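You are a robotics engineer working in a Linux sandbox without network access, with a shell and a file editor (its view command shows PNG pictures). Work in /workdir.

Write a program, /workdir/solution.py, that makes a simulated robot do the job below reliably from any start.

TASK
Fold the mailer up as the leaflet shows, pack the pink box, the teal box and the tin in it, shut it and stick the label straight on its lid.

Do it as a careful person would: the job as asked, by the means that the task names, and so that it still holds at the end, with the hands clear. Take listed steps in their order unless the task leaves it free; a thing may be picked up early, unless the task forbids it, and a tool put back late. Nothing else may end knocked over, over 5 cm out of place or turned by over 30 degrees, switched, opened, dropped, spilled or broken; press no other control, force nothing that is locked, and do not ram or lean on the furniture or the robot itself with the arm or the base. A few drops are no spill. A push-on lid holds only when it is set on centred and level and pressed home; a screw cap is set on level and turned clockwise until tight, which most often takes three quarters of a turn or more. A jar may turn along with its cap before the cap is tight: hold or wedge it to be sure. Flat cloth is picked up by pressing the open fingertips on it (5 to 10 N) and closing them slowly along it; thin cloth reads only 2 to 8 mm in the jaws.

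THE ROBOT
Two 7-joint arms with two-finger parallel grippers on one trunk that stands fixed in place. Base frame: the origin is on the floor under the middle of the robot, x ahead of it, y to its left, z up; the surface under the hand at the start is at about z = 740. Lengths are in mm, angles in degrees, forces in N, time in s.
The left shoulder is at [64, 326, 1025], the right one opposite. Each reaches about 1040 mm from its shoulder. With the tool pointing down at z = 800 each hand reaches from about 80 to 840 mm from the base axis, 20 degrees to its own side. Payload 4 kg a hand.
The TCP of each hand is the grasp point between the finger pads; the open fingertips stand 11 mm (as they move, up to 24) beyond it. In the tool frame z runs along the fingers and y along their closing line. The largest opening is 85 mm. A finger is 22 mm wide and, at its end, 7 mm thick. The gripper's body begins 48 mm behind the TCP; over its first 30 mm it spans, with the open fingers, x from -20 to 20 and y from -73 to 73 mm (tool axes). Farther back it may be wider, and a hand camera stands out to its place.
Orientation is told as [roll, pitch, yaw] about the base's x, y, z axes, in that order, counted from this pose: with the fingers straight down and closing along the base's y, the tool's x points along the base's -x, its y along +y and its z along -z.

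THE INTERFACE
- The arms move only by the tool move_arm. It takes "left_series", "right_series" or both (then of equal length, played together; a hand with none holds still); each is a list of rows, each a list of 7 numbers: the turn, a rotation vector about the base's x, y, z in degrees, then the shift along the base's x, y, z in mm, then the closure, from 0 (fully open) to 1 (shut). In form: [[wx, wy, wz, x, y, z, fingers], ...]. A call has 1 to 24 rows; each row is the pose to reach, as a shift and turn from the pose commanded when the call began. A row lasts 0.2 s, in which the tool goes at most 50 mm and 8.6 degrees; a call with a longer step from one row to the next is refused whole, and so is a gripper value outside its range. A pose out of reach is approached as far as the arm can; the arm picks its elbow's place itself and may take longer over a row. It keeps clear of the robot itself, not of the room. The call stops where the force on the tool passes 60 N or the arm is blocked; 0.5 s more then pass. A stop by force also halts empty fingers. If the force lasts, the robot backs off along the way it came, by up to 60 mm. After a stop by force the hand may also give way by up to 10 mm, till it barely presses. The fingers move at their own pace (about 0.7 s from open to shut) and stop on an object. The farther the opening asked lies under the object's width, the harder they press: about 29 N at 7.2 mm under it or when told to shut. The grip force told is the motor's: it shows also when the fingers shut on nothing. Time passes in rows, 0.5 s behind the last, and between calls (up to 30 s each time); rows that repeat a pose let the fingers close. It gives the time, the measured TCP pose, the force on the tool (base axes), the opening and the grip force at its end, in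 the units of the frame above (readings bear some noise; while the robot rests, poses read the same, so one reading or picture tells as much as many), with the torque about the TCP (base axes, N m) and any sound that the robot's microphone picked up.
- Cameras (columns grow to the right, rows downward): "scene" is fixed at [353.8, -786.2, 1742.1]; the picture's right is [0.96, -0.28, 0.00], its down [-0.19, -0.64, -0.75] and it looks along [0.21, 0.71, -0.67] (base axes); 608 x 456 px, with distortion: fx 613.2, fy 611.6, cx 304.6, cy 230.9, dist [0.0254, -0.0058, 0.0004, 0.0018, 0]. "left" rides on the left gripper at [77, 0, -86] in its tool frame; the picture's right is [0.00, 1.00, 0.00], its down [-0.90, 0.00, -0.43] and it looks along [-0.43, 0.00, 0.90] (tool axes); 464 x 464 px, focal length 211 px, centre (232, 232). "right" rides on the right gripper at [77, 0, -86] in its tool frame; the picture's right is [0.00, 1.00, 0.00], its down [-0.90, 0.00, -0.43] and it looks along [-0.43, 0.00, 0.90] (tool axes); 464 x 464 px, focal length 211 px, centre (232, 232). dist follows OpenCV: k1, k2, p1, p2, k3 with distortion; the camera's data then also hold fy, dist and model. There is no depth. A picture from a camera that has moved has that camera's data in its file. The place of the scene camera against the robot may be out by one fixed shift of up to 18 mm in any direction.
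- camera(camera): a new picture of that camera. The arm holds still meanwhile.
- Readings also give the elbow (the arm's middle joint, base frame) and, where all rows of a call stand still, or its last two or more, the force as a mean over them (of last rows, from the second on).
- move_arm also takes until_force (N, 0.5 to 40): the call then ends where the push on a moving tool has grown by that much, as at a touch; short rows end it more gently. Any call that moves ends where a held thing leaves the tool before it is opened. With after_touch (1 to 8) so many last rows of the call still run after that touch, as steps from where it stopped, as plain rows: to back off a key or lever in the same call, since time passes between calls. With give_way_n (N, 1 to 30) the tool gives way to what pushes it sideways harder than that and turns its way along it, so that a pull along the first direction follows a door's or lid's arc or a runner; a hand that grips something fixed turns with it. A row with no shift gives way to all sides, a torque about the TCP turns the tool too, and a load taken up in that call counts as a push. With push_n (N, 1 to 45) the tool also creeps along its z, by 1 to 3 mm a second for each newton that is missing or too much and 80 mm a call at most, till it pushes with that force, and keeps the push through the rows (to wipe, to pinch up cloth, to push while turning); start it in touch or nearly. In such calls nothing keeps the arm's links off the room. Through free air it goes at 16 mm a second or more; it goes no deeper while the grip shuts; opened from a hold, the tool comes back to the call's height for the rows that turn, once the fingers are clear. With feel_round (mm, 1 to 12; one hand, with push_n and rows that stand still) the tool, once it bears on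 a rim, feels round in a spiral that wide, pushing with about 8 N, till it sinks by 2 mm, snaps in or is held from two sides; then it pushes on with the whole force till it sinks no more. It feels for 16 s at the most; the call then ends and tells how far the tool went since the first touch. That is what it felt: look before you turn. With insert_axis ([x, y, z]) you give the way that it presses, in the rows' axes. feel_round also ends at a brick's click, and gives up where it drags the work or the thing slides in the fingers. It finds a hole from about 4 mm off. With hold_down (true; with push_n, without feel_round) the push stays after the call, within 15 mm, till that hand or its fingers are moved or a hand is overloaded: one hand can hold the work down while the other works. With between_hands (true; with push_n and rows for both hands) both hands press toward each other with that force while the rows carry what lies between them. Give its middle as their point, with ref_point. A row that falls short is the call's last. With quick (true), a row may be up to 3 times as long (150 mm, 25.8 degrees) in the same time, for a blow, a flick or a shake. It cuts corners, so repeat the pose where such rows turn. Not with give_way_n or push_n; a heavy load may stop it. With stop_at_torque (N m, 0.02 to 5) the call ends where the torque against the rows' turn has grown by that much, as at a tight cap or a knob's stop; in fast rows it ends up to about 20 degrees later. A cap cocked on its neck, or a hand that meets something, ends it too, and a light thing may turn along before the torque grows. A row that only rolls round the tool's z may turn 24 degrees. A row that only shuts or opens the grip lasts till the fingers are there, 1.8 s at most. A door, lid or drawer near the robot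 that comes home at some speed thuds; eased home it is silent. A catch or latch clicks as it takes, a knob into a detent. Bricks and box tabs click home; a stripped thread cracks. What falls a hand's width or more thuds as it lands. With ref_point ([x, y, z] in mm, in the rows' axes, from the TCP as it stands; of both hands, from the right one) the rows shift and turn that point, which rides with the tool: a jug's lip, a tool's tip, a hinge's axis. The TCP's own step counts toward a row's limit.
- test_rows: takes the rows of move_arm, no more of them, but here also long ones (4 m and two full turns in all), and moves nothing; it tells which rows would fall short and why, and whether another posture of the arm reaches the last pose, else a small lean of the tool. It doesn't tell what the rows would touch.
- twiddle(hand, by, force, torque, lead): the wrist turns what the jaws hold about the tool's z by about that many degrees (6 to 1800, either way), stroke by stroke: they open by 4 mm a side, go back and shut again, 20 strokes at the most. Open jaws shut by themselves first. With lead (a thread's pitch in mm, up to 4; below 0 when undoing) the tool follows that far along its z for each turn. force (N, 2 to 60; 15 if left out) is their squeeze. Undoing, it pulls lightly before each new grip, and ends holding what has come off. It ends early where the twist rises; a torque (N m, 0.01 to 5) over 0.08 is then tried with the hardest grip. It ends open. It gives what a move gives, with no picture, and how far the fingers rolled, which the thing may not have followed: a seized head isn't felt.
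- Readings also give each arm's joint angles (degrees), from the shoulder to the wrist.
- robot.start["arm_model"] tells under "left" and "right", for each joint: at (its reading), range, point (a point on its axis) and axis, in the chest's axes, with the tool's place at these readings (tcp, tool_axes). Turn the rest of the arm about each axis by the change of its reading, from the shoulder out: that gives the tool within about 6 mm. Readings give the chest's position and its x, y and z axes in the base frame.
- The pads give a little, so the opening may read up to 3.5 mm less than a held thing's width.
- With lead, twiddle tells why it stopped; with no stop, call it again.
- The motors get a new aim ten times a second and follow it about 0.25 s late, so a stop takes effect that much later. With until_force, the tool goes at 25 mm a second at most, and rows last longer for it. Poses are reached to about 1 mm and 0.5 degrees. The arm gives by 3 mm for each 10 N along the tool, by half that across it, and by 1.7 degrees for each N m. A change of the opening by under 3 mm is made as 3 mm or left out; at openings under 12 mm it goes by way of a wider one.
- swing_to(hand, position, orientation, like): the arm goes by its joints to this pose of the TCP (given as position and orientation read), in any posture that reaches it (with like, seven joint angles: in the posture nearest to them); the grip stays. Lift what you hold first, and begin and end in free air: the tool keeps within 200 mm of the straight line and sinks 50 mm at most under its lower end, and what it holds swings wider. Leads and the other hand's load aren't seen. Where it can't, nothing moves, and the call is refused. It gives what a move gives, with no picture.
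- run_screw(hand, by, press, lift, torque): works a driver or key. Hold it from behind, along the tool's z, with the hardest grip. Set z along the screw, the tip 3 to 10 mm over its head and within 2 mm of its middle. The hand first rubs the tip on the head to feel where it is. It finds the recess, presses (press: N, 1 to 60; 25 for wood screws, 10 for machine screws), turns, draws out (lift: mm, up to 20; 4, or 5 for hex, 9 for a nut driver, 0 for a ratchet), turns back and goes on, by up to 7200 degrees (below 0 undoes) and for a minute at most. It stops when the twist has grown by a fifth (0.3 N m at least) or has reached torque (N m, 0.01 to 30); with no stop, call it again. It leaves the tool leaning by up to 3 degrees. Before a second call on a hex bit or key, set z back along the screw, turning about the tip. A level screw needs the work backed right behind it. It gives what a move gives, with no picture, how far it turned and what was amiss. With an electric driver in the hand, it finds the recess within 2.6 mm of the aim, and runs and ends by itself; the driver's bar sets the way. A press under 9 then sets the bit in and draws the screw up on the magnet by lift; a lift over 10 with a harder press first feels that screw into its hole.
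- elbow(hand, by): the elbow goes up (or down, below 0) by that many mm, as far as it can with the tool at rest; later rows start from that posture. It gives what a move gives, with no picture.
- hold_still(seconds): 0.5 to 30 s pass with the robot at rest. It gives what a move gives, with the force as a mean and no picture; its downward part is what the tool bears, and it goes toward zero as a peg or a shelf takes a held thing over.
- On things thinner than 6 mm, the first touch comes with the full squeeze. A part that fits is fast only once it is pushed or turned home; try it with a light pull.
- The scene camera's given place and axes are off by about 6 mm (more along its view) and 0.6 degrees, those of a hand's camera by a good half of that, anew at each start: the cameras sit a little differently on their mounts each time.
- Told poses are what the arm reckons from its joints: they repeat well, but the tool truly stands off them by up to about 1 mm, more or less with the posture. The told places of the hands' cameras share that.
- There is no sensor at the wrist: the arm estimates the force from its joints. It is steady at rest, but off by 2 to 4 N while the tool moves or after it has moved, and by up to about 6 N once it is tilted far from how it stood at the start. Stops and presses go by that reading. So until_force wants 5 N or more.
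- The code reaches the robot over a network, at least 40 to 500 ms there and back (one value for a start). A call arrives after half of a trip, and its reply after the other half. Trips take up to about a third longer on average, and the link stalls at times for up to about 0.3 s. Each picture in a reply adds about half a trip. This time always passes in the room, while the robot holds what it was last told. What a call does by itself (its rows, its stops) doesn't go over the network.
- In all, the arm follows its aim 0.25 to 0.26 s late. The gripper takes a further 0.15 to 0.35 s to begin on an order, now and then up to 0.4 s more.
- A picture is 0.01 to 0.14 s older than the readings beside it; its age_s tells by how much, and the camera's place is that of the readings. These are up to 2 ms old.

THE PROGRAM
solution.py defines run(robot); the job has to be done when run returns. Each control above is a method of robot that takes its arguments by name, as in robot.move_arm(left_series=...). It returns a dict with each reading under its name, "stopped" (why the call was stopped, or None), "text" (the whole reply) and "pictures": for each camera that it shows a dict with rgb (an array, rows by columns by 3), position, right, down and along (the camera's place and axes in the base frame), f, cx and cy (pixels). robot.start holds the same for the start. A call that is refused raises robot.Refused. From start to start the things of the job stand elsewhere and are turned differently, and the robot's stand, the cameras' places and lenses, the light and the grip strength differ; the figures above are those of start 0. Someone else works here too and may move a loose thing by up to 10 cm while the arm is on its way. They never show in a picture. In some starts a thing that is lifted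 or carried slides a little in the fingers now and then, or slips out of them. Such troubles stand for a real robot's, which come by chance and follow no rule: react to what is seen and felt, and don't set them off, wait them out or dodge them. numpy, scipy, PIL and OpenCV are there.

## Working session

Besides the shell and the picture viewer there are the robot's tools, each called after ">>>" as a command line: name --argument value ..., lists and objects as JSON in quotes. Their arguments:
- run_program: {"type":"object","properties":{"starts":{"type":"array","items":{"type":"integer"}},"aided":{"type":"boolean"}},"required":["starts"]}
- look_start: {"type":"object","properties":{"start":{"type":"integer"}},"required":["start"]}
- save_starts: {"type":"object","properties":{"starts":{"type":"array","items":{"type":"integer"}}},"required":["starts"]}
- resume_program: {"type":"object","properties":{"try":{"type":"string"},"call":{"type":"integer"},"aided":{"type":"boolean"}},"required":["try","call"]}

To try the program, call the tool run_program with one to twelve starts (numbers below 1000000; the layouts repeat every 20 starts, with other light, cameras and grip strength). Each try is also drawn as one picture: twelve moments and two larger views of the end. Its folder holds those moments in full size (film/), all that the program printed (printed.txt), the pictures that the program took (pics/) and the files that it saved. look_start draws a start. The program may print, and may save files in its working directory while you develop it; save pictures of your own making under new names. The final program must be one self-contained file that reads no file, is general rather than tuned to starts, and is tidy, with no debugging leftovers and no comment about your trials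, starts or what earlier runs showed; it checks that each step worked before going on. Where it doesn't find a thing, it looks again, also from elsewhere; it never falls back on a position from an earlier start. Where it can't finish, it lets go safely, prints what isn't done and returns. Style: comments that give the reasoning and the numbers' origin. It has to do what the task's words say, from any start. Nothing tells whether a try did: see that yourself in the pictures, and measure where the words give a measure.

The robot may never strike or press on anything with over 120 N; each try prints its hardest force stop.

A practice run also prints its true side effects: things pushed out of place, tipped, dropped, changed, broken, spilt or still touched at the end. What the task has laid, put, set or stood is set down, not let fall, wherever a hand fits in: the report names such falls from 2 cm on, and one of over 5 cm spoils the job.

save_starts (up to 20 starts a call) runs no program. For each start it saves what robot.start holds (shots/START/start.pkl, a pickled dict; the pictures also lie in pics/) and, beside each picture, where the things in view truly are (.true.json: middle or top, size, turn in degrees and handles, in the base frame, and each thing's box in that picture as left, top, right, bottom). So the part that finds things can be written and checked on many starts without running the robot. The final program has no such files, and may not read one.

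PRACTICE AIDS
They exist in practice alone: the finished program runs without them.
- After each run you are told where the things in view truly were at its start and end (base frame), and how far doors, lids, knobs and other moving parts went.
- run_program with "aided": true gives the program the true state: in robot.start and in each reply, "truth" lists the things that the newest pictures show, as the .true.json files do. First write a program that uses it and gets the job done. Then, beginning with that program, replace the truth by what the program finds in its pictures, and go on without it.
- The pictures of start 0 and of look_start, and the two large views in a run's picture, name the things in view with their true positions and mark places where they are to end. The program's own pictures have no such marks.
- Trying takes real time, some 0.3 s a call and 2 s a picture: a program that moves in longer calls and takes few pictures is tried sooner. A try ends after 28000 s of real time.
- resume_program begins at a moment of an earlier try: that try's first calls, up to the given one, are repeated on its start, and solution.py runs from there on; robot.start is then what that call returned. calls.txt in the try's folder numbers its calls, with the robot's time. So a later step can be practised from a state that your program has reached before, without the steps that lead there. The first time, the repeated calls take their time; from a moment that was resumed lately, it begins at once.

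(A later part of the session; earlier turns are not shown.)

```bash
cd /workdir && ls && wc -l src/*.py solution.py && cat src/a_base.py src/b_robot.py
```

```text
L.py
dry.py
e1.py
ed.py
exp
exp2
fake.py
fake2.py
final_086.py
final_091.py
fix
jf.py
kin0.py
lay.py
lib0.py
mk.py
mont.py
mp.py
pics
runs
shots
sm.py
solution.py
sp.py
src
src_053
src_060
src_065
src_074
src_078
src_081
src_085
src_086
src_090
start0
t1.py
t10.py
t11.py
t12.py
t13.py
t14.py
t15.py
t16.py
t17.py
t18.py
t19.py
t2.py
t20.py
t21.py
t22.py
t23.py
t24.py
t25.py
t26.py
t27.py
t28.py
t3.py
t4.py
t5.py
t6.py
t7.py
t8.py
t9.py
t_search.py
v
vis0.py
vt.py
x_cw.py
x_cw2.py
x_cw3.py
x_hold.py
x_j.py
x_lay.py
x_peel.py
x_peel2.py
x_peel3.py
x_roll.py
x_s1.py
x_shut.py
x_slip.py
   188 src/a_base.py
   250 src/b_robot.py
   345 src/c_sight.py
   352 src/d_fold.py
   119 src/e_move.py
    85 src/f_items.py
   142 src/g_label.py
   354 src/h_job.py
   122 src/z_dev.py
    42 src/z_tools.py
  1839 solution.py
  3838 total
"""Fold a roll-end mailer, pack it, shut it and label it, with two arms.

The hand cameras fit a jointed model of the mailer to its outline against the table.
Every step starts from such a fit, and the next fit tells whether it worked or has to
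be done again. Lengths are in mm, angles in degrees, forces in N.

The mailer's own frame has its origin under the middle of the floor panel, x along
the box's length, y toward the lid and z up. The work is done with y pointing away
from the robot, so that each hand has one end of the box to itself.
"""
from collections import namedtuple
from contextlib import suppress
from itertools import chain, product

import cv2
import numpy as np
from scipy.ndimage import map_coordinates
from scipy.spatial.transform import Rotation

TABLE = 740.0           # height of the work surface in the base frame
LEFT, RIGHT = -1, 1     # sign of the mailer's x on that side
FRONT, BACK = -1, 1     # sign of the mailer's y at that wall
SQUARE = -90.0          # the mailer's yaw with its front wall toward the robot
X, Y, Z = np.eye(3)


class Trouble(Exception):
    """A step could not be carried through."""


class OutOfReach(Trouble):
    """The arm fell short of a pose, without having touched anything."""


# ------------------------------------------------------------------------ geometry

def vec(*values):
    return np.array(values, float)


def unit(v):
    return np.asarray(v, float) / np.linalg.norm(v)


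def sin(degrees):
    return np.sin(np.radians(degrees))


def cos(degrees):
    return np.cos(np.radians(degrees))


def wrap(degrees, period=360):
    return (degrees + period / 2) % period - period / 2


def spin(rotvec):
    """Rotation matrix of a rotation vector in degrees."""
    return cv2.Rodrigues(np.radians(np.asarray(rotvec, float)))[0]


def spin_of(R):
    return Rotation.from_matrix(R).as_rotvec(degrees=True)


def tool(z, x):
    """Tool axes: fingers along z, camera as nearly toward x as that allows."""
    z = unit(z)
    x = unit(x - np.dot(x, z) * z)
    return np.c_[x, np.cross(z, x), z]


def leaning(side, out, front, camera=-Y):
    """A tool that points down, its top leaning out to one side and to the front."""
    return spin(X * front) @ tool((-side * sin(out), 0, -cos(out)), camera)


def pinching(along, across, slant, camera=1):
    """Jaws flat on a flap that runs `along`, coming at its edge `slant` toward `across`."""
    return tool(-along * cos(slant) - across * sin(slant),
                camera * (along * sin(slant) - across * cos(slant)))


def tip_reach(gap):
    """How far the fingertips stand beyond the TCP: they swing on links 57 mm long."""
    return np.sqrt(57.15 ** 2 - (gap / 2 - 5.5) ** 2) - 32.7


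class Pose(namedtuple('Pose', 'p R gap')):
    """Place and axes of the TCP, and the opening of the jaws."""

    def opened(self, gap):
        return self._replace(gap=gap)

    def backed(self, distance):
        return self._replace(p=self.p - self.R[:, 2] * distance)

    def raised(self, distance):
        return self._replace(p=self.p + Z * distance)

    def above(self, height):
        return self.raised(max(0, TABLE + height - self.p[2]))


class Frame:
    def __init__(self, origin, R):
        self.origin, self.R = np.asarray(origin, float), R

    @classmethod
    def on_table(cls, x, y, yaw):
        return cls((x, y, TABLE), spin(Z * yaw))

    def at(self, points):
        return np.asarray(points, float) @ self.R.T + self.origin

    def local(self, points):
        return (np.asarray(points, float) - self.origin) @ self.R

    def shifted(self, *offset):
        return Frame(self.at(offset), self.R)

    def hinged(self, pivot, rotvec):
        """This frame turned about a line through `pivot`, both given in its own axes."""
        R = spin(rotvec)
        return Frame(self.at(pivot - R @ pivot), self.R @ R)

    def tip(self, point, R, gap=0, spot=(0, 0, 0)):
        """The pose that puts the middle of the fingertips, or a `spot` off it, at `point`."""
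        R = self.R @ R
        return Pose(self.at(point) - R @ (Z * tip_reach(gap) + spot), R, gap)

    def pad(self, point, R, gap, toward, ahead=0):
        """The same for the end of one pad: that of the finger on the side `toward`."""
        return self.tip(point, R, gap, (0, np.sign(R[:, 1] @ toward) * gap / 2, ahead))


def sweep(pose_at, *keys, step=6):
    """Poses from the first key (left out) through the others, at most `step` apart."""
    keys = [np.atleast_1d(key).astype(float) for key in keys]
    poses = []
    for a, b in zip(keys, keys[1:]):
        n = max(1, int(np.ceil(np.abs(b - a).max() / step)))
        poses += [pose_at(*(a + (b - a) * k / n)) for k in range(1, n + 1)]
    return poses


def rows_through(start, poses, step=48, turn=8.4):
    """Cut the way into rows within the interface's limits (50 mm, 8.6 or, rolling, 24 degrees)."""
    rows = []
    for goal in poses:
        shift, rotvec = goal.p - start.p, spin_of(goal.R @ start.R.T)
        rolls = np.linalg.norm(shift) + np.linalg.norm(np.cross(rotvec, start.R[:, 2])) < 1e-3
        n = max(np.linalg.norm(shift) / step, np.linalg.norm(rotvec) / (23 if rolls else turn))
        n = max(1, int(np.ceil(n - 1e-6)))
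        rows += [Pose(start.p + shift * k / n, spin(rotvec * k / n) @ start.R, goal.gap)
                 for k in range(1, n + 1)]
        start = goal
    return rows


def lean_and_heading(R):
    """Split tool axes into a lean from the vertical (a rotation vector) and the camera's heading."""
    axis = np.cross(-Z, R[:, 2])
    size = np.linalg.norm(axis)
    lean = axis / max(size, 1e-9) * np.degrees(np.arctan2(size, -R[2, 2]))
    camera = spin(-lean) @ R[:, 0]
    return lean, np.degrees(np.arctan2(camera[1], camera[0]))


def upright(heading):
    return tool(-Z, vec(cos(heading), sin(heading), 0))


def crossing(start, goal, long_way=False):
    """From one pose to another in free air. Large turns are made first, on the spot."""
    (lean0, heading0), (lean1, heading1) = lean_and_heading(start.R), lean_and_heading(goal.R)
    change = wrap(heading1 - heading0)
    if long_way:
        change -= 360 * np.sign(change)
    poses = []
    if abs(change) > 60:
        poses = [Pose(start.p, spin(lean0) @ upright(heading0 + change * k / 4), goal.gap)
                 for k in range(1, 5)]
        heading0, change = heading0 + change, 0
    n = max(1, int(np.ceil((abs(change) + np.linalg.norm(lean1 - lean0)) / 25)))
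    return poses + [Pose(start.p + (goal.p - start.p) * k / n,
                         spin(lean0 + (lean1 - lean0) * k / n) @ upright(heading0 + change * k / n),
                         goal.gap) for k in range(1, n + 1)]
# ----------------------------------------------------------------------- the robot

CLEAR = 235         # a TCP this high passes over the upright lid, which ends at 188
ALOFT = 300         # from here the arm may swing by its joints, which dips the tool by up to 50
ROOM = 14           # degrees that every joint should keep from its stops
HOME = vec(-25, 14, -42, 90, 10, 80, -17)   # elbow up and out, every joint far from its stops
TOOL_DOWN = np.diag([-1.0, 1.0, -1.0])


class Arm:
    """The arm's kinematics, to tell beforehand whether a step would run a joint into its stop."""

    def __init__(self, start, name):
        model = start['arm_model'][name]
        chest, axes = np.array(start['chest position']), np.array(start['chest axes'])
        self.rest = np.array(model['at'])
        self.low, self.high = np.array(model['range'], float).T
        self.low[3] += 10   # a nearly straight elbow has no strength and follows poorly
        self.points = np.array(model['point']) @ axes + chest
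        self.axes = np.array([unit(a) for a in np.array(model['axis']) @ axes])
        self.tcp = np.array(model['tcp']) @ axes + chest
        self.R = Rotation.from_matrix((np.array(model['tool_axes']) @ axes).T).as_matrix()

    def forward(self, joints):
        R, t = np.eye(3), np.zeros(3)
        points, axes = np.zeros((7, 3)), np.zeros((7, 3))
        for i, change in enumerate(joints - self.rest):
            points[i], axes[i] = R @ self.points[i] + t, R @ self.axes[i]
            R = R @ spin(self.axes[i] * change)
            t = points[i] - R @ self.points[i]
        return R @ self.tcp + t, R @ self.R, points, axes

    def solve(self, joints, pose, rounds=10):
        """The nearest joint angles that give the pose (damped least squares), or None."""
        for _ in range(rounds):
            p, R, points, axes = self.forward(joints)
            error = np.r_[(pose.p - p) / 300, cv2.Rodrigues(pose.R @ R.T)[0].ravel()]
            if np.abs(error).max() < 2e-3:
                return joints
            J = np.vstack([np.cross(axes, p - points).T / 300, axes.T])
            change = J.T @ np.linalg.solve(J @ J.T + 1e-3 * np.eye(6), error)
            joints = joints + np.degrees(change * min(1, 0.4 / np.abs(change).max()))
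        return None

    def room(self, joints, start, poses):
        """The least distance of any joint from a stop, on the way and on rising from its end."""
        least = 90.0
        for pose in rows_through(start, [*poses, self.lifted(poses[-1], ALOFT)], 70, 17):
            joints = self.solve(joints, pose)
            if joints is None:
                return -90.0
            least = min(least, (joints - self.low).min(), (self.high - joints).min())
            if least < -10:
                break
        return least

    def stretch(self, pose):
        """From the shoulder to the wrist, which lies 310 mm behind the TCP. The arm is 735 mm long."""
        return pose.backed(310).p - self.points[1]

    def lifted(self, pose, height):
        """The pose at that height; far out, the tool has to lean toward the shoulder for it."""
        if pose.p[2] >= TABLE + height:
            return pose
        pose = pose.above(height)
        for _ in range(20):
            if np.linalg.norm(self.stretch(pose)) > 700:
                pose = pose._replace(R=spin(2 * unit(np.cross(pose.R[:, 2], self.stretch(pose)))) @ pose.R)
        return pose

    def hop(self, start, goal, height, back=0, long_way=False):
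        """Rise to `height`, cross over, and come down; the last `back` mm run along the fingers."""
        rise, near = self.lifted(start, height), goal.backed(back)
        poses = [rise] + crossing(rise, self.lifted(near, height), long_way) + [near, goal]
        return [b for a, b in zip([start] + poses, poses)
                if b.gap != a.gap or not (np.allclose(a.p, b.p) and np.allclose(a.R, b.R))] or [goal]

    def postures(self, pose):
        """Joint angles for the pose: elbow more or less out to its own side, wrist either way."""
        found = []
        for out in (15, 45, 75):
            for wrist in ((0, 70, -90), (0, 70, 90), (120, -70, 0), (-120, -70, 0)):
                joints = self.solve(np.r_[-0.5 * out, 25 + 0.6 * out, -out, 95, wrist], pose, 40)
                if joints is not None:
                    joints = wrap(joints)
                    inside = min((joints - self.low).min(), (self.high - joints).min()) > 8
                    if inside and not any(np.abs(joints - q).max() < 12 for q in found):
                        found.append(joints)
        return found


class Hand:
    def __init__(self, rig, name, side):
        self.rig, self.name, self.side = rig, name, side
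        self.arm = Arm(rig.robot.start, name)
        self.aim = self.pose        # the pose last commanded; rows count from it
        self.mount = np.zeros(6)    # shift and turn of the camera off its told place

    def read(self, what):
        return np.array(self.rig.reading[f'{self.name}_{what}'], float)

    @property
    def gap(self):
        return float(self.read('finger_gap'))

    @property
    def pose(self):
        R = Rotation.from_euler('xyz', self.read('orientation'), degrees=True).as_matrix()
        return Pose(self.read('position'), R @ TOOL_DOWN, min(85.0, self.gap))

    def go(self, *poses, step=48, turn=8.4, **options):
        return self.rig.play({self: rows_through(self.aim, poses, step, turn)}, **options)

    def plans(self, poses, height=CLEAR, back=0):
        """(room, way to the first pose) for turning the short and the long way round."""
        for long_way in (False, True):
            way = self.arm.hop(self.aim, poses[0], height, back, long_way)
            yield self.arm.room(self.read('joint angles'), self.aim, way + poses[1:]), way

    def way_to(self, poses, height=CLEAR, back=0):
        """A way to the first pose from which the others can be followed; may change posture."""
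        def best_plan():
            best = (-np.inf, None)
            for plan in self.plans(poses, height, back):
                best = max(best, plan, key=lambda plan: plan[0])
                if best[0] >= ROOM:
                    break
            return best

        room, way = best_plan()
        if room < ROOM:
            choices = [q for rated, q in self.better_postures(poses, height, back)
                       if rated > max(room + 4, 1)]
            if self.change_posture(poses[0].R, choices):
                room, way = best_plan()
        if room < 1 and self.change_posture(upright(0), [HOME]):
            room, way = best_plan()
        if room < 1:
            raise Trouble(f'the {self.name} arm cannot reach')
        return way

    def best_room(self, poses, height=CLEAR):
        """The room that `reach` could get for these poses, in this posture or another."""
        if any(np.linalg.norm(self.arm.stretch(pose)) > 735 for pose in poses):
            return -90.0
        room = max(room for room, _ in self.plans(poses, height))
        return room if room >= ROOM else max([room] + [r for r, _ in self.better_postures(poses, height)])

    def reach(self, poses, height=CLEAR, back=0):
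        self.go(*self.way_to(poses, height, back))

    def station(self, R):
        """Where the arm changes posture: its wrist before the shoulder, the TCP above everything."""
        wrist = self.arm.points[1] + vec(380, 0, 0)
        wrist[1] = -self.side * 280
        p = wrist + 310 * R[:, 2]
        return Pose(vec(p[0], p[1], TABLE + 330), R, self.aim.gap)

    def better_postures(self, poses, height=CLEAR, back=0):
        """(room, joint angles) at the station, the best first; a short swing counts for a little."""
        station, now = self.station(poses[0].R), self.read('joint angles')
        way = self.arm.hop(station, poses[0], height, back) + poses[1:]
        rated = [(self.arm.room(q, station, way), q) for q in self.arm.postures(station)]
        return sorted(rated, key=lambda r: np.abs(r[1] - now).max() / 30 - min(r[0], 30))

    def change_posture(self, R, choices):
        if choices:
            with suppress(OutOfReach):  # with a joint at its stop, the swing is the only way on
                self.go(self.arm.lifted(self.aim, ALOFT))
        return any(self.swing(self.station(R), joints) for joints in choices)

    def swing(self, pose, joints):
        angles = Rotation.from_matrix(pose.R @ TOOL_DOWN).as_euler('xyz', degrees=True)
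        try:
            self.rig.reading = self.rig.robot.swing_to(
                hand=self.name, position=pose.p.tolist(), orientation=angles.tolist(),
                like=joints.tolist())
        except self.rig.robot.Refused:
            return False
        self.aim = self.pose.opened(self.aim.gap)
        return True

    def parking(self):
        """Out on the hand's own side, clear of the other arm's work."""
        return Pose(vec(470, -self.side * 360, TABLE + ALOFT), upright(lean_and_heading(self.aim.R)[1]), 60)

    def withdraw(self):
        """Let go of whatever the jaws are on, and back out along the fingers."""
        loose = self.pose.opened(min(85, self.gap + 16))
        for poses in ([loose] * 5, [loose.backed(50)], [self.arm.lifted(loose.backed(50), CLEAR)]):
            with suppress(Trouble):
                self.go(*poses, step=20)

    def picture(self):
        return View(self.rig.robot.camera(camera=self.name)['pictures'][self.name], self)


class Rig:
    def __init__(self, robot):
        self.robot, self.reading = robot, robot.start
        self.hands = {LEFT: Hand(self, 'left', LEFT), RIGHT: Hand(self, 'right', RIGHT)}
        self.clicks = 0

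    def together(self, poses_of, step=48, turn=8.4):
        """Move both hands at once; `poses_of` gives the poses for a side."""
        return self.play({hand: rows_through(hand.aim, poses_of(side), step, turn)
                          for side, hand in self.hands.items()})

    def send(self, sides, pose_of):
        """Bring these hands through free air, each to its pose, at the same time."""
        hands = [self.hands[side] for side in sides]
        ways = {hand: hand.way_to([pose_of(hand)]) for hand in hands}
        self.play({hand: rows_through(hand.aim, way) for hand, way in ways.items()})

    def pause(self, seconds):
        self.reading = self.robot.hold_still(seconds=seconds)

    def play(self, rows, carrying=False, **options):
        """Send the rows, 24 to a call. Returns whether `until_force` ended them at a touch."""
        length = max(map(len, rows.values()))
        rows = {hand: r + r[-1:] * (length - len(r)) for hand, r in rows.items()}
        while any(rows.values()):
            series = {f'{hand.name}_series':
                      [[*spin_of(row.R @ hand.aim.R.T).tolist(), *(row.p - hand.aim.p).tolist(),
                        float(1 - row.gap / 85)] for row in r[:24]] for hand, r in rows.items()}
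            try:
                self.reading = self.robot.move_arm(**series, **options)
            except self.robot.Refused as refusal:
                raise Trouble(f'a move was refused: {refusal}')
            stopped, short = self.reading['stopped'], 'out of reach' in self.reading['text']
            self.clicks += 'click' in str(self.reading.get('heard'))
            if not (stopped or short):
                for hand, r in rows.items():
                    hand.aim, rows[hand] = r[:24][-1], r[24:]
                continue
            # After a stop the rows count from where the hands then stand, the idle one too.
            row = int(stopped.split('row ')[1].split()[0]) if 'row ' in (stopped or '') else 1
            idle = {hand: [hand.aim] * length for hand in self.hands.values() if stopped}
            rows = {hand: r[min(row, len(r)) - 1:] for hand, r in {**idle, **rows}.items()}
            for hand, r in rows.items():
                hand.aim = hand.pose.opened(r[0].gap)
            if stopped and 'left the tool' in stopped and not carrying:
                # Card that slides out between two fingers counts as let go; that is no fault.
                return self.play({hand: rows_through(hand.aim, r) for hand, r in rows.items()}, **options)
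            if stopped and 'until_force' in options and 'left the tool' not in stopped:
                return True
            raise Trouble(stopped) if stopped else OutOfReach('a pose was out of reach')
        return False
```

```bash
cd /workdir && cat src/c_sight.py
```

```text
# --------------------------------------------------------------------------- seeing
#
# A colour is (ln R/G, ln B/G) less that of the table in the same picture, which takes
# out shadows and each camera's cast. The values are medians over the things' faces.

MAT = vec(-0.16, -0.18)     # the table's own colour, to within 0.05
COLOURS = {'table': (0, 0), 'card': (0.31, -0.12), 'grey': (0.16, 0.16),
           'pink box': (0.50, 0.18), 'teal box': (-0.55, 0.14), 'tin': (0.26, -0.66)}
ITEMS = ('pink box', 'teal box', 'tin')
ZOOM = 2                    # pictures are enlarged so that outlines fall between pixels


class View:
    """A hand camera's picture, sorted into colours, and its geometry."""

    def __init__(self, picture, hand):
        self.hand, self.position = hand, np.array(picture['position'], float)
        self.axes = np.array([picture[axis] for axis in ('right', 'down', 'along')], float)
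        self.f = picture['f'] * ZOOM
        self.centre = vec(picture['cx'], picture['cy']) * ZOOM - 0.5
        rgb = cv2.resize(np.float32(picture['rgb']), None, fx=ZOOM, fy=ZOOM)
        rgb = cv2.GaussianBlur(rgb, (0, 0), 1.0) + 1
        self.size = rgb.shape[:2]
        lit, colour = rgb.max(axis=2) > 35, np.log(rgb[..., ::2] / rgb[..., 1:2])
        table, level = MAT, 130.0
        for radius in (0.16, 0.1, 0.07):
            near = lit & (np.linalg.norm(colour - table, axis=2) < radius)
            if near.sum() > 10000:
                table, level = np.median(colour[near], axis=0), np.median(rgb[..., 1][near])
        offs = np.array([np.linalg.norm(colour - np.float32(table + c), axis=2)
                         for c in COLOURS.values()])
        nearest = cv2.medianBlur(np.uint8(np.where(lit & (offs.min(axis=0) < 0.3),
                                                   offs.argmin(axis=0), 255)), 3)
        masks = self.masks = {name: nearest == i for i, name in enumerate(COLOURS)}
        # Against the table's brightness the floor has under 0.5, card 1.3, the tin 1.6, the label 1.85.
        light, colour = rgb[..., 1] / level, colour - np.float32(table)
        masks['around'] = masks['table'] | masks['teal box']    # the blue floor is in here too
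        top = np.uint8(~(masks['teal box'] & (light > 0.55)))   # its sides are as dark as the floor
        masks['teal box'] &= cv2.distanceTransform(cv2.dilate(top, np.ones((5, 5))), cv2.DIST_L2, 3) < 40
        glare = masks['card'] & (light > 1.45) & (colour[..., 1] < -0.21)
        masks['tin'] |= glare
        masks['card'] &= ~glare
        # Pink blurs into the table's green by way of grey; that fringe is shared out between them.
        fringe = masks['grey'] & (cv2.dilate(np.uint8(masks['pink box']), np.ones((9, 9))) > 0)
        masks['pink box'] |= fringe & (colour[..., 0] > COLOURS['pink box'][0] / 2)
        masks['ground'] = masks['table'] | masks['card'] | fringe & ~masks['pink box']
        # Glass tints the table by 0.09.
        tint = np.linalg.norm(cv2.GaussianBlur(colour, (0, 0), 2), axis=2)
        masks['bare'] = (tint < 0.06) & (light > 0.4)
        white = np.uint8(masks['grey'] & (light > 1.1))
        outlines = cv2.findContours(white, cv2.RETR_EXTERNAL, cv2.CHAIN_APPROX_SIMPLE)[0]
        masks['label'] = cv2.drawContours(white, outlines, -1, 1, cv2.FILLED) > 0   # print and all
        masks['not label'] = ~masks['label']
        masks['feeder'] = masks['grey'] & (light < 1)
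        self.distances = {}

    def camera(self, mount=None):
        mount = self.hand.mount if mount is None else mount
        return self.position + mount[:3] @ self.axes, spin(mount[3:]) @ self.axes

    def project(self, points, mount=None):
        position, axes = self.camera(mount)
        local = (points - position) @ axes.T
        return local[..., :2] / np.maximum(local[..., 2:], 1) * self.f + self.centre

    def on_level(self, pixels, height):
        """Where the pixels' rays come down to that height over the table."""
        position, axes = self.camera()
        rays = (np.asarray(pixels, float) - self.centre) / self.f @ axes[:2] + axes[2]
        return position + rays * (TABLE + height - position[2]) / np.minimum(rays[..., 2:], -1e-3)

    def sample(self, image, pixels, beyond=0):
        """The image at these pixels, interpolated."""
        return map_coordinates(image, pixels.T[::-1], np.float32, order=1, cval=beyond).T

    def distance(self, colour):
        """For every pixel, how far it is to the nearest one of that colour."""
        if colour not in self.distances:
            self.distances[colour] = np.minimum(99, cv2.distanceTransform(
                np.uint8(~self.masks[colour]), cv2.DIST_L2, cv2.DIST_MASK_PRECISE))
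        return self.distances[colour]

    def draw(self, solids, shrink=1):
        """The silhouette of convex solids."""
        canvas = np.zeros([n // shrink for n in self.size], np.uint8)
        for solid in solids:
            pixels = np.clip(self.project(solid) / shrink, -4000, 4000)
            cv2.fillConvexPoly(canvas, cv2.convexHull(np.int32(pixels * 16)), 1, shift=4)
        return canvas

    def outline(self, solids):
        """Points along the silhouette, each as two corners' numbers and a share between them."""
        marks, first = [], 0
        for solid in solids:
            pixels = np.clip(self.project(solid), -4000, 4000)
            hull = cv2.convexHull(np.float32(pixels), returnPoints=False).ravel()
            for a, b in zip(hull, np.roll(hull, -1)):
                edge = pixels[b] - pixels[a]
                length = max(np.linalg.norm(edge), 1e-6)
                n = int(min(length / 5, 60))
                marks += [(first + a, first + b, t,
                           *(pixels[a] + t * edge + vec(edge[1], -edge[0]) * 4 / length))
                          for t in (np.arange(n) + 0.5) / max(n, 1)]
            first += len(solid)
        marks = np.array(marks).reshape(-1, 5)
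        marks = marks[self.sample(self.draw(solids), marks[:, 3:], beyond=1) == 0]
        return marks[:, 0].astype(int), marks[:, 1].astype(int), marks[:, 2:3]


def prism(outline, low, high):
    return np.array([(x, y, z) for z in (low, high) for x, y in outline], float)


def mirrored(*points):
    return [(sign * x, y) for x, y in points for sign in (1, -1)]


def mailer_panels():
    """Each panel's parent, a point on its crease, that crease's axis, and its corners when flat.

    The sizes are measured in pictures of the flat blank. The card is 3 mm thick and bends about its middle.
    """
    panels = {'front': (None, (0, -49.5), -Y, mirrored((90, -49.5), (90, -97.5))),
              'back': (None, (0, 49.5), Y, mirrored((90, 49.5), (90, 98.6))),
              'lid': ('back', (0, 98.6), Y, mirrored((82, 98.6), (82, 194.1))),
              'tuck': ('lid', (0, 194.1), Y,
                       mirrored((77, 194.1), (76, 220), (71.5, 228.6), (63.7, 234.4), (55, 236)))}
    ear = ((90, 52), (130, 52), (134, 56), (134, 80.5), (109, 94.4), (90, 96))
    wing = ((82, 101.5), (92, 104.7), (102.7, 113.3), (112, 125.5), (121, 142.5), (120.5, 173.3),
            (82, 187))
    for side in (LEFT, RIGHT):
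        def flap(parent, *corners):
            return parent, (side * corners[0][0], 0), side * X, [(side * x, y) for x, y in corners]

        def strip(parent, x0, y0, x1, y1):
            return flap(parent, (x0, y0), (x0, -y0), (x1, y1), (x1, -y1))

        panels['ear', side, FRONT] = flap('front', *[(x, -y) for x, y in ear])
        panels['ear', side, BACK] = flap('back', *ear)
        panels['wing', side] = flap('lid', *wing)
        panels['outer', side] = strip(None, 93.4, 51, 142.4, 51)
        panels['top', side] = strip(('outer', side), 142.4, 47, 149.3, 46)
        panels['inner', side] = strip(('top', side), 149.3, 46, 195, 43)
    return {name: (parent, vec(*pivot, 1.5), np.cross(outward, Z), prism(corners, 0, 3))
            for name, (parent, pivot, outward, corners) in panels.items()}


PANELS = mailer_panels()
FLOOR = prism(mirrored((93.4, -49.5), (93.4, 49.5)), 0, 3)


def frame_of(state):
    return Frame.on_table(state['x'], state['y'], state['yaw'])


def mailer_solids(state):
    frames = {None: frame_of(state)}
    solids = [frames[None].at(FLOOR)]
    for name, (parent, pivot, axis, corners) in PANELS.items():
        frames[name] = frames[parent].hinged(pivot, axis * state[name])
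        solids.append(frames[name].at(corners))
    return solids


def rigid(corners):
    """A thing that lies `z` over the table or, if it has `tipped` over, stands there on its edge."""
    on_edge = corners[:, (0, 2, 1)] - (0, corners[:, 2].mean(), corners[:, 1].min())
    return lambda state: [frame_of(state).at(on_edge if state['tipped'] else corners) + Z * state['z']]


# `halo` is how far blur spreads the colour past the true edge, in pixels.
Shape = namedtuple('Shape', 'solids colour background halo')
# Measured in pictures: the boxes are 42 x 42 x 24, the tin 44 across and 21 high, the label 76 x 60.
CUBOID = prism(mirrored((21, -21), (21, 21)), 0, 24)
DRUM = prism([(22 * cos(a), 22 * sin(a)) for a in range(0, 360, 20)], 0, 21)
SHEET = prism(mirrored((38, -30), (38, 30)), 0, 0.1)
MAILER = Shape(mailer_solids, 'card', 'around', 1.7)
LABEL = Shape(rigid(SHEET), 'label', 'not label', 0)
SHAPES = {name: Shape(rigid(DRUM if name == 'tin' else CUBOID), name, 'ground', 0) for name in ITEMS}
POSE_DOUBT = {'x': 20, 'y': 20, 'yaw': 10}


def search(shape, views, state, choices, loyalty=0.4):
    """For one choice ({name: values}) after the other, take the values whose silhouette covers the
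    most of the thing's colour and the least background. Where the pictures don't tell, the state stays."""
    votes = [(view.masks[shape.colour].astype(np.float32) - view.masks[shape.background])[::4, ::4]
             for view in views]

    def score(change):
        solids = shape.solids({**state, **change})
        return (sum((view.draw(solids, 4) * vote).sum() for view, vote in zip(views, votes))
                - loyalty * sum(abs(value - state[name]) for name, value in change.items()))

    for choice in choices:
        changes = [dict(zip(choice, values)) for values in product(*choice.values())]
        state = {**state, **max([{}, *changes], key=score)}
    return state


def fit(shape, views, state, doubt, calibrate=()):
    """Gauss-Newton fit of the silhouette to the colour's edges, heeding far edges less and less.

    `doubt` tells which values may change, and by about how much. The cameras of the hands in
    `calibrate` are fitted along. Returns the state, and the share of its outline in plain
    sight that lies on an edge.
    """
    n = len(doubt)
    prior = np.r_[[state[name] for name in doubt], np.zeros(6 * len(calibrate))]
    spread = np.r_[list(doubt.values()), [3.5, 3.5, 3.5, 0.35, 0.35, 0.35] * len(calibrate)]
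    steps = np.minimum(spread / 10, 0.3)

    def pixels(values, marks):
        corners = np.vstack(shape.solids({**state, **dict(zip(doubt, values))}))
        mounts = dict(zip(calibrate, values[n:].reshape(-1, 6)))
        return [view.project(corners[a] * (1 - t) + corners[b] * t, mounts.get(view.hand))
                for view, (a, b, t) in zip(views, marks)]

    def distances(places):
        return [np.concatenate([view.sample(view.distance(colour), uv, beyond=99)
                                for view, uv in zip(views, places)])
                for colour in (shape.colour, shape.background)]

    values = prior.copy()
    for reach in (24, 24, 16, 12, 8, 6, 4, 4, 4):   # pixels
        solids = shape.solids({**state, **dict(zip(doubt, values))})
        marks = [view.outline(solids) for view in views]
        inside, outside = distances(pixels(values, marks))
        slopes = np.array([np.subtract(*distances(pixels(values + step, marks))) - (inside - outside)
                           for step in np.diag(steps)]).T / steps
        # Neighbouring points err alike, so each counts as if it were good to 6 pixels only.
        weights = np.maximum(0, 1 - ((inside + outside) / (1.5 * reach)) ** 2) ** 2 / 6 ** 2
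        normal = slopes.T * weights @ slopes + np.diag(spread ** -2)
        values -= np.linalg.solve(normal, slopes.T * weights @ (inside - outside + shape.halo)
                                  + (values - prior) / spread ** 2)
        for hand, mount in zip(calibrate, values[n:].reshape(-1, 6)):
            hand.mount = mount.copy()
    plain = np.minimum(inside, outside) < 2
    return ({**state, **dict(zip(doubt, values))},
            (inside + outside < 4)[plain].sum() / (plain.sum() + 5))


def locate(views, guess, worked):
    """The mailer's state and the fit's quality; the creases that were `worked` may stand anywhere."""
    creases = [{name: np.arange(min(0, guess[name] - 10), 111, 10)} for name in worked]
    doubt = {**POSE_DOUBT, **{name: 15 if name in worked else 2 for name in PANELS}}
    turn = 180 if guess['back'] < 45 else 60    # a drag that fails may leave the blank any way round
    anywhere = {'x': guess['x'] + np.arange(-125, 126, 25), 'y': guess['y'] + np.arange(-125, 126, 25),
                'yaw': guess['yaw'] + np.arange(-turn, turn + 1, 15)}
    for coarse in ([], [anywhere]):     # near where it was; failing that, wherever it was moved
        state = search(MAILER, views, guess, coarse, 0.1)
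        places = [{name: state[name] + np.linspace(-span, span, 17)}
                  for name, span in (('x', 16), ('y', 16), ('yaw', 8))]
        state, quality = fit(MAILER, views, search(MAILER, views, state, places + creases), doubt)
        if quality > 0.6:
            break
    return state, quality


def sightings(shape, views, z, tipped=False):
    """States in which a rigid thing, `z` over the table, may be: the likeliest first."""
    found, blank = [], {'x': 0, 'y': 0, 'yaw': SQUARE, 'z': z, 'tipped': tipped}
    height = shape.solids(blank)[0][:, 2].mean() - TABLE
    for view in views:
        _, _, stats, middles = cv2.connectedComponentsWithStats(np.uint8(view.masks[shape.colour]))
        for area, middle in zip(stats[1:, cv2.CC_STAT_AREA], middles[1:]):
            x, y, _ = view.on_level(middle, height)
            if area < 150 or not Map.covers(x, y):
                continue
            state = {**blank, 'x': x, 'y': y}
            if not 0.5 < area / max(1, view.draw(shape.solids(state)).sum()) < 1.7:
                continue
            if not any(np.hypot(x - other['x'], y - other['y']) < 15 for other, _ in found):
                state = search(shape, views, state, [{'yaw': SQUARE + np.arange(-80, 90, 10)}], 0)
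                found.append(fit(shape, views, state, POSE_DOUBT))
    return [state for state, quality in sorted(found, key=lambda f: -f[1]) if quality > 0.45]


class Map:
    """The table from above, in cells of 5 mm: its front edge, and how far it is to any obstacle."""
    XS, YS = np.arange(150, 1100, 5.0), np.arange(-650, 650, 5.0)
    CELLS = np.stack(np.meshgrid(XS, YS, [TABLE], indexing='ij'), axis=-1).reshape(-1, 3)

    @classmethod
    def covers(cls, x, y):
        return cls.XS[0] < x < cls.XS[-1] and cls.YS[0] < y < cls.YS[-1]

    @classmethod
    def seen(cls, views, colour):
        """In how many views each cell has that colour."""
        return sum(view.sample(np.uint8(view.masks[colour]), view.project(cls.CELLS))
                   for view in views).reshape(len(cls.XS), -1)

    @classmethod
    def index(cls, points):
        return (np.asarray(points)[..., :2] - (cls.XS[0], cls.YS[0])) / 5

    @classmethod
    def distance(cls, solids):
        """For every cell, how far it is from what the solids cover."""
        canvas = np.zeros((len(cls.XS), len(cls.YS)), np.uint8)
        for solid in solids:
            cv2.fillConvexPoly(canvas, cv2.convexHull(np.int32(cls.index(solid)[:, ::-1] * 16)), 1, shift=4)
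        return np.minimum(999, cv2.distanceTransform(1 - canvas, cv2.DIST_L2, 5)) * 5

    @classmethod
    def read(cls, field, points):
        return map_coordinates(field, np.moveaxis(cls.index(points), -1, 0), order=1, mode='nearest')

    @classmethod
    def away(cls, solids, items):
        """How far the items' middles are from what the solids cover."""
        return cls.read(cls.distance(solids), [(item['x'], item['y']) for item in items])

    @classmethod
    def blank(cls, views):
        """Roughly where the flat blank lies: its shape is tried everywhere, at every 5 degrees."""
        votes = np.float32(np.sign(cls.seen(views, 'card') - cls.seen(views, 'table')))
        best = (-np.inf, None)
        for yaw in range(0, 360, 5):
            state = {'x': cls.XS[55], 'y': cls.YS[55], 'yaw': yaw, **dict.fromkeys(PANELS, 0.0)}
            scores = cv2.filter2D(votes, -1, np.float32(cls.distance(mailer_solids(state))[:111, :111] == 0),
                                  borderType=cv2.BORDER_CONSTANT)
            i, j = np.unravel_index(scores.argmax(), scores.shape)
            best = max(best, (scores[i, j], {**state, 'x': cls.XS[i], 'y': cls.YS[j]}), key=lambda b: b[0])
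        return best[1]

    def __init__(self, views, movable):
        """Free is what any view shows bare, and what the `movable` solids stand on or hide."""
        bare = self.seen(views, 'bare') > np.maximum(0.5, 0.5 * self.seen(views, 'table'))
        bare = cv2.morphologyEx(np.uint8(bare), cv2.MORPH_OPEN, np.ones((3, 3)))
        _, parts, stats, _ = cv2.connectedComponentsWithStats(bare | (self.distance(movable) <= 22))
        top = parts == 1 + stats[1:, cv2.CC_STAT_AREA].argmax()
        # The front edge is the line at which most columns begin, less 12 mm of metal trim.
        columns = ((top & bare).sum(axis=0) > 20) & (np.abs(self.YS) < 400)
        fronts = self.XS[(top & bare).argmax(axis=0)[columns]]
        self.edge = np.median(max((fronts[np.abs(fronts - x) < 12] for x in self.XS), key=len)) - 12
        free = top | (self.XS < self.edge + 25)[:, None]
        free = np.uint8(cv2.morphologyEx(np.uint8(free), cv2.MORPH_CLOSE, np.ones((3, 3))))
        self.field = 5 * (cv2.distanceTransform(free, cv2.DIST_L2, 5)
                          - cv2.distanceTransform(1 - free, cv2.DIST_L2, 5))

    def clearance(self, points):
        return self.read(self.field, points)
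```

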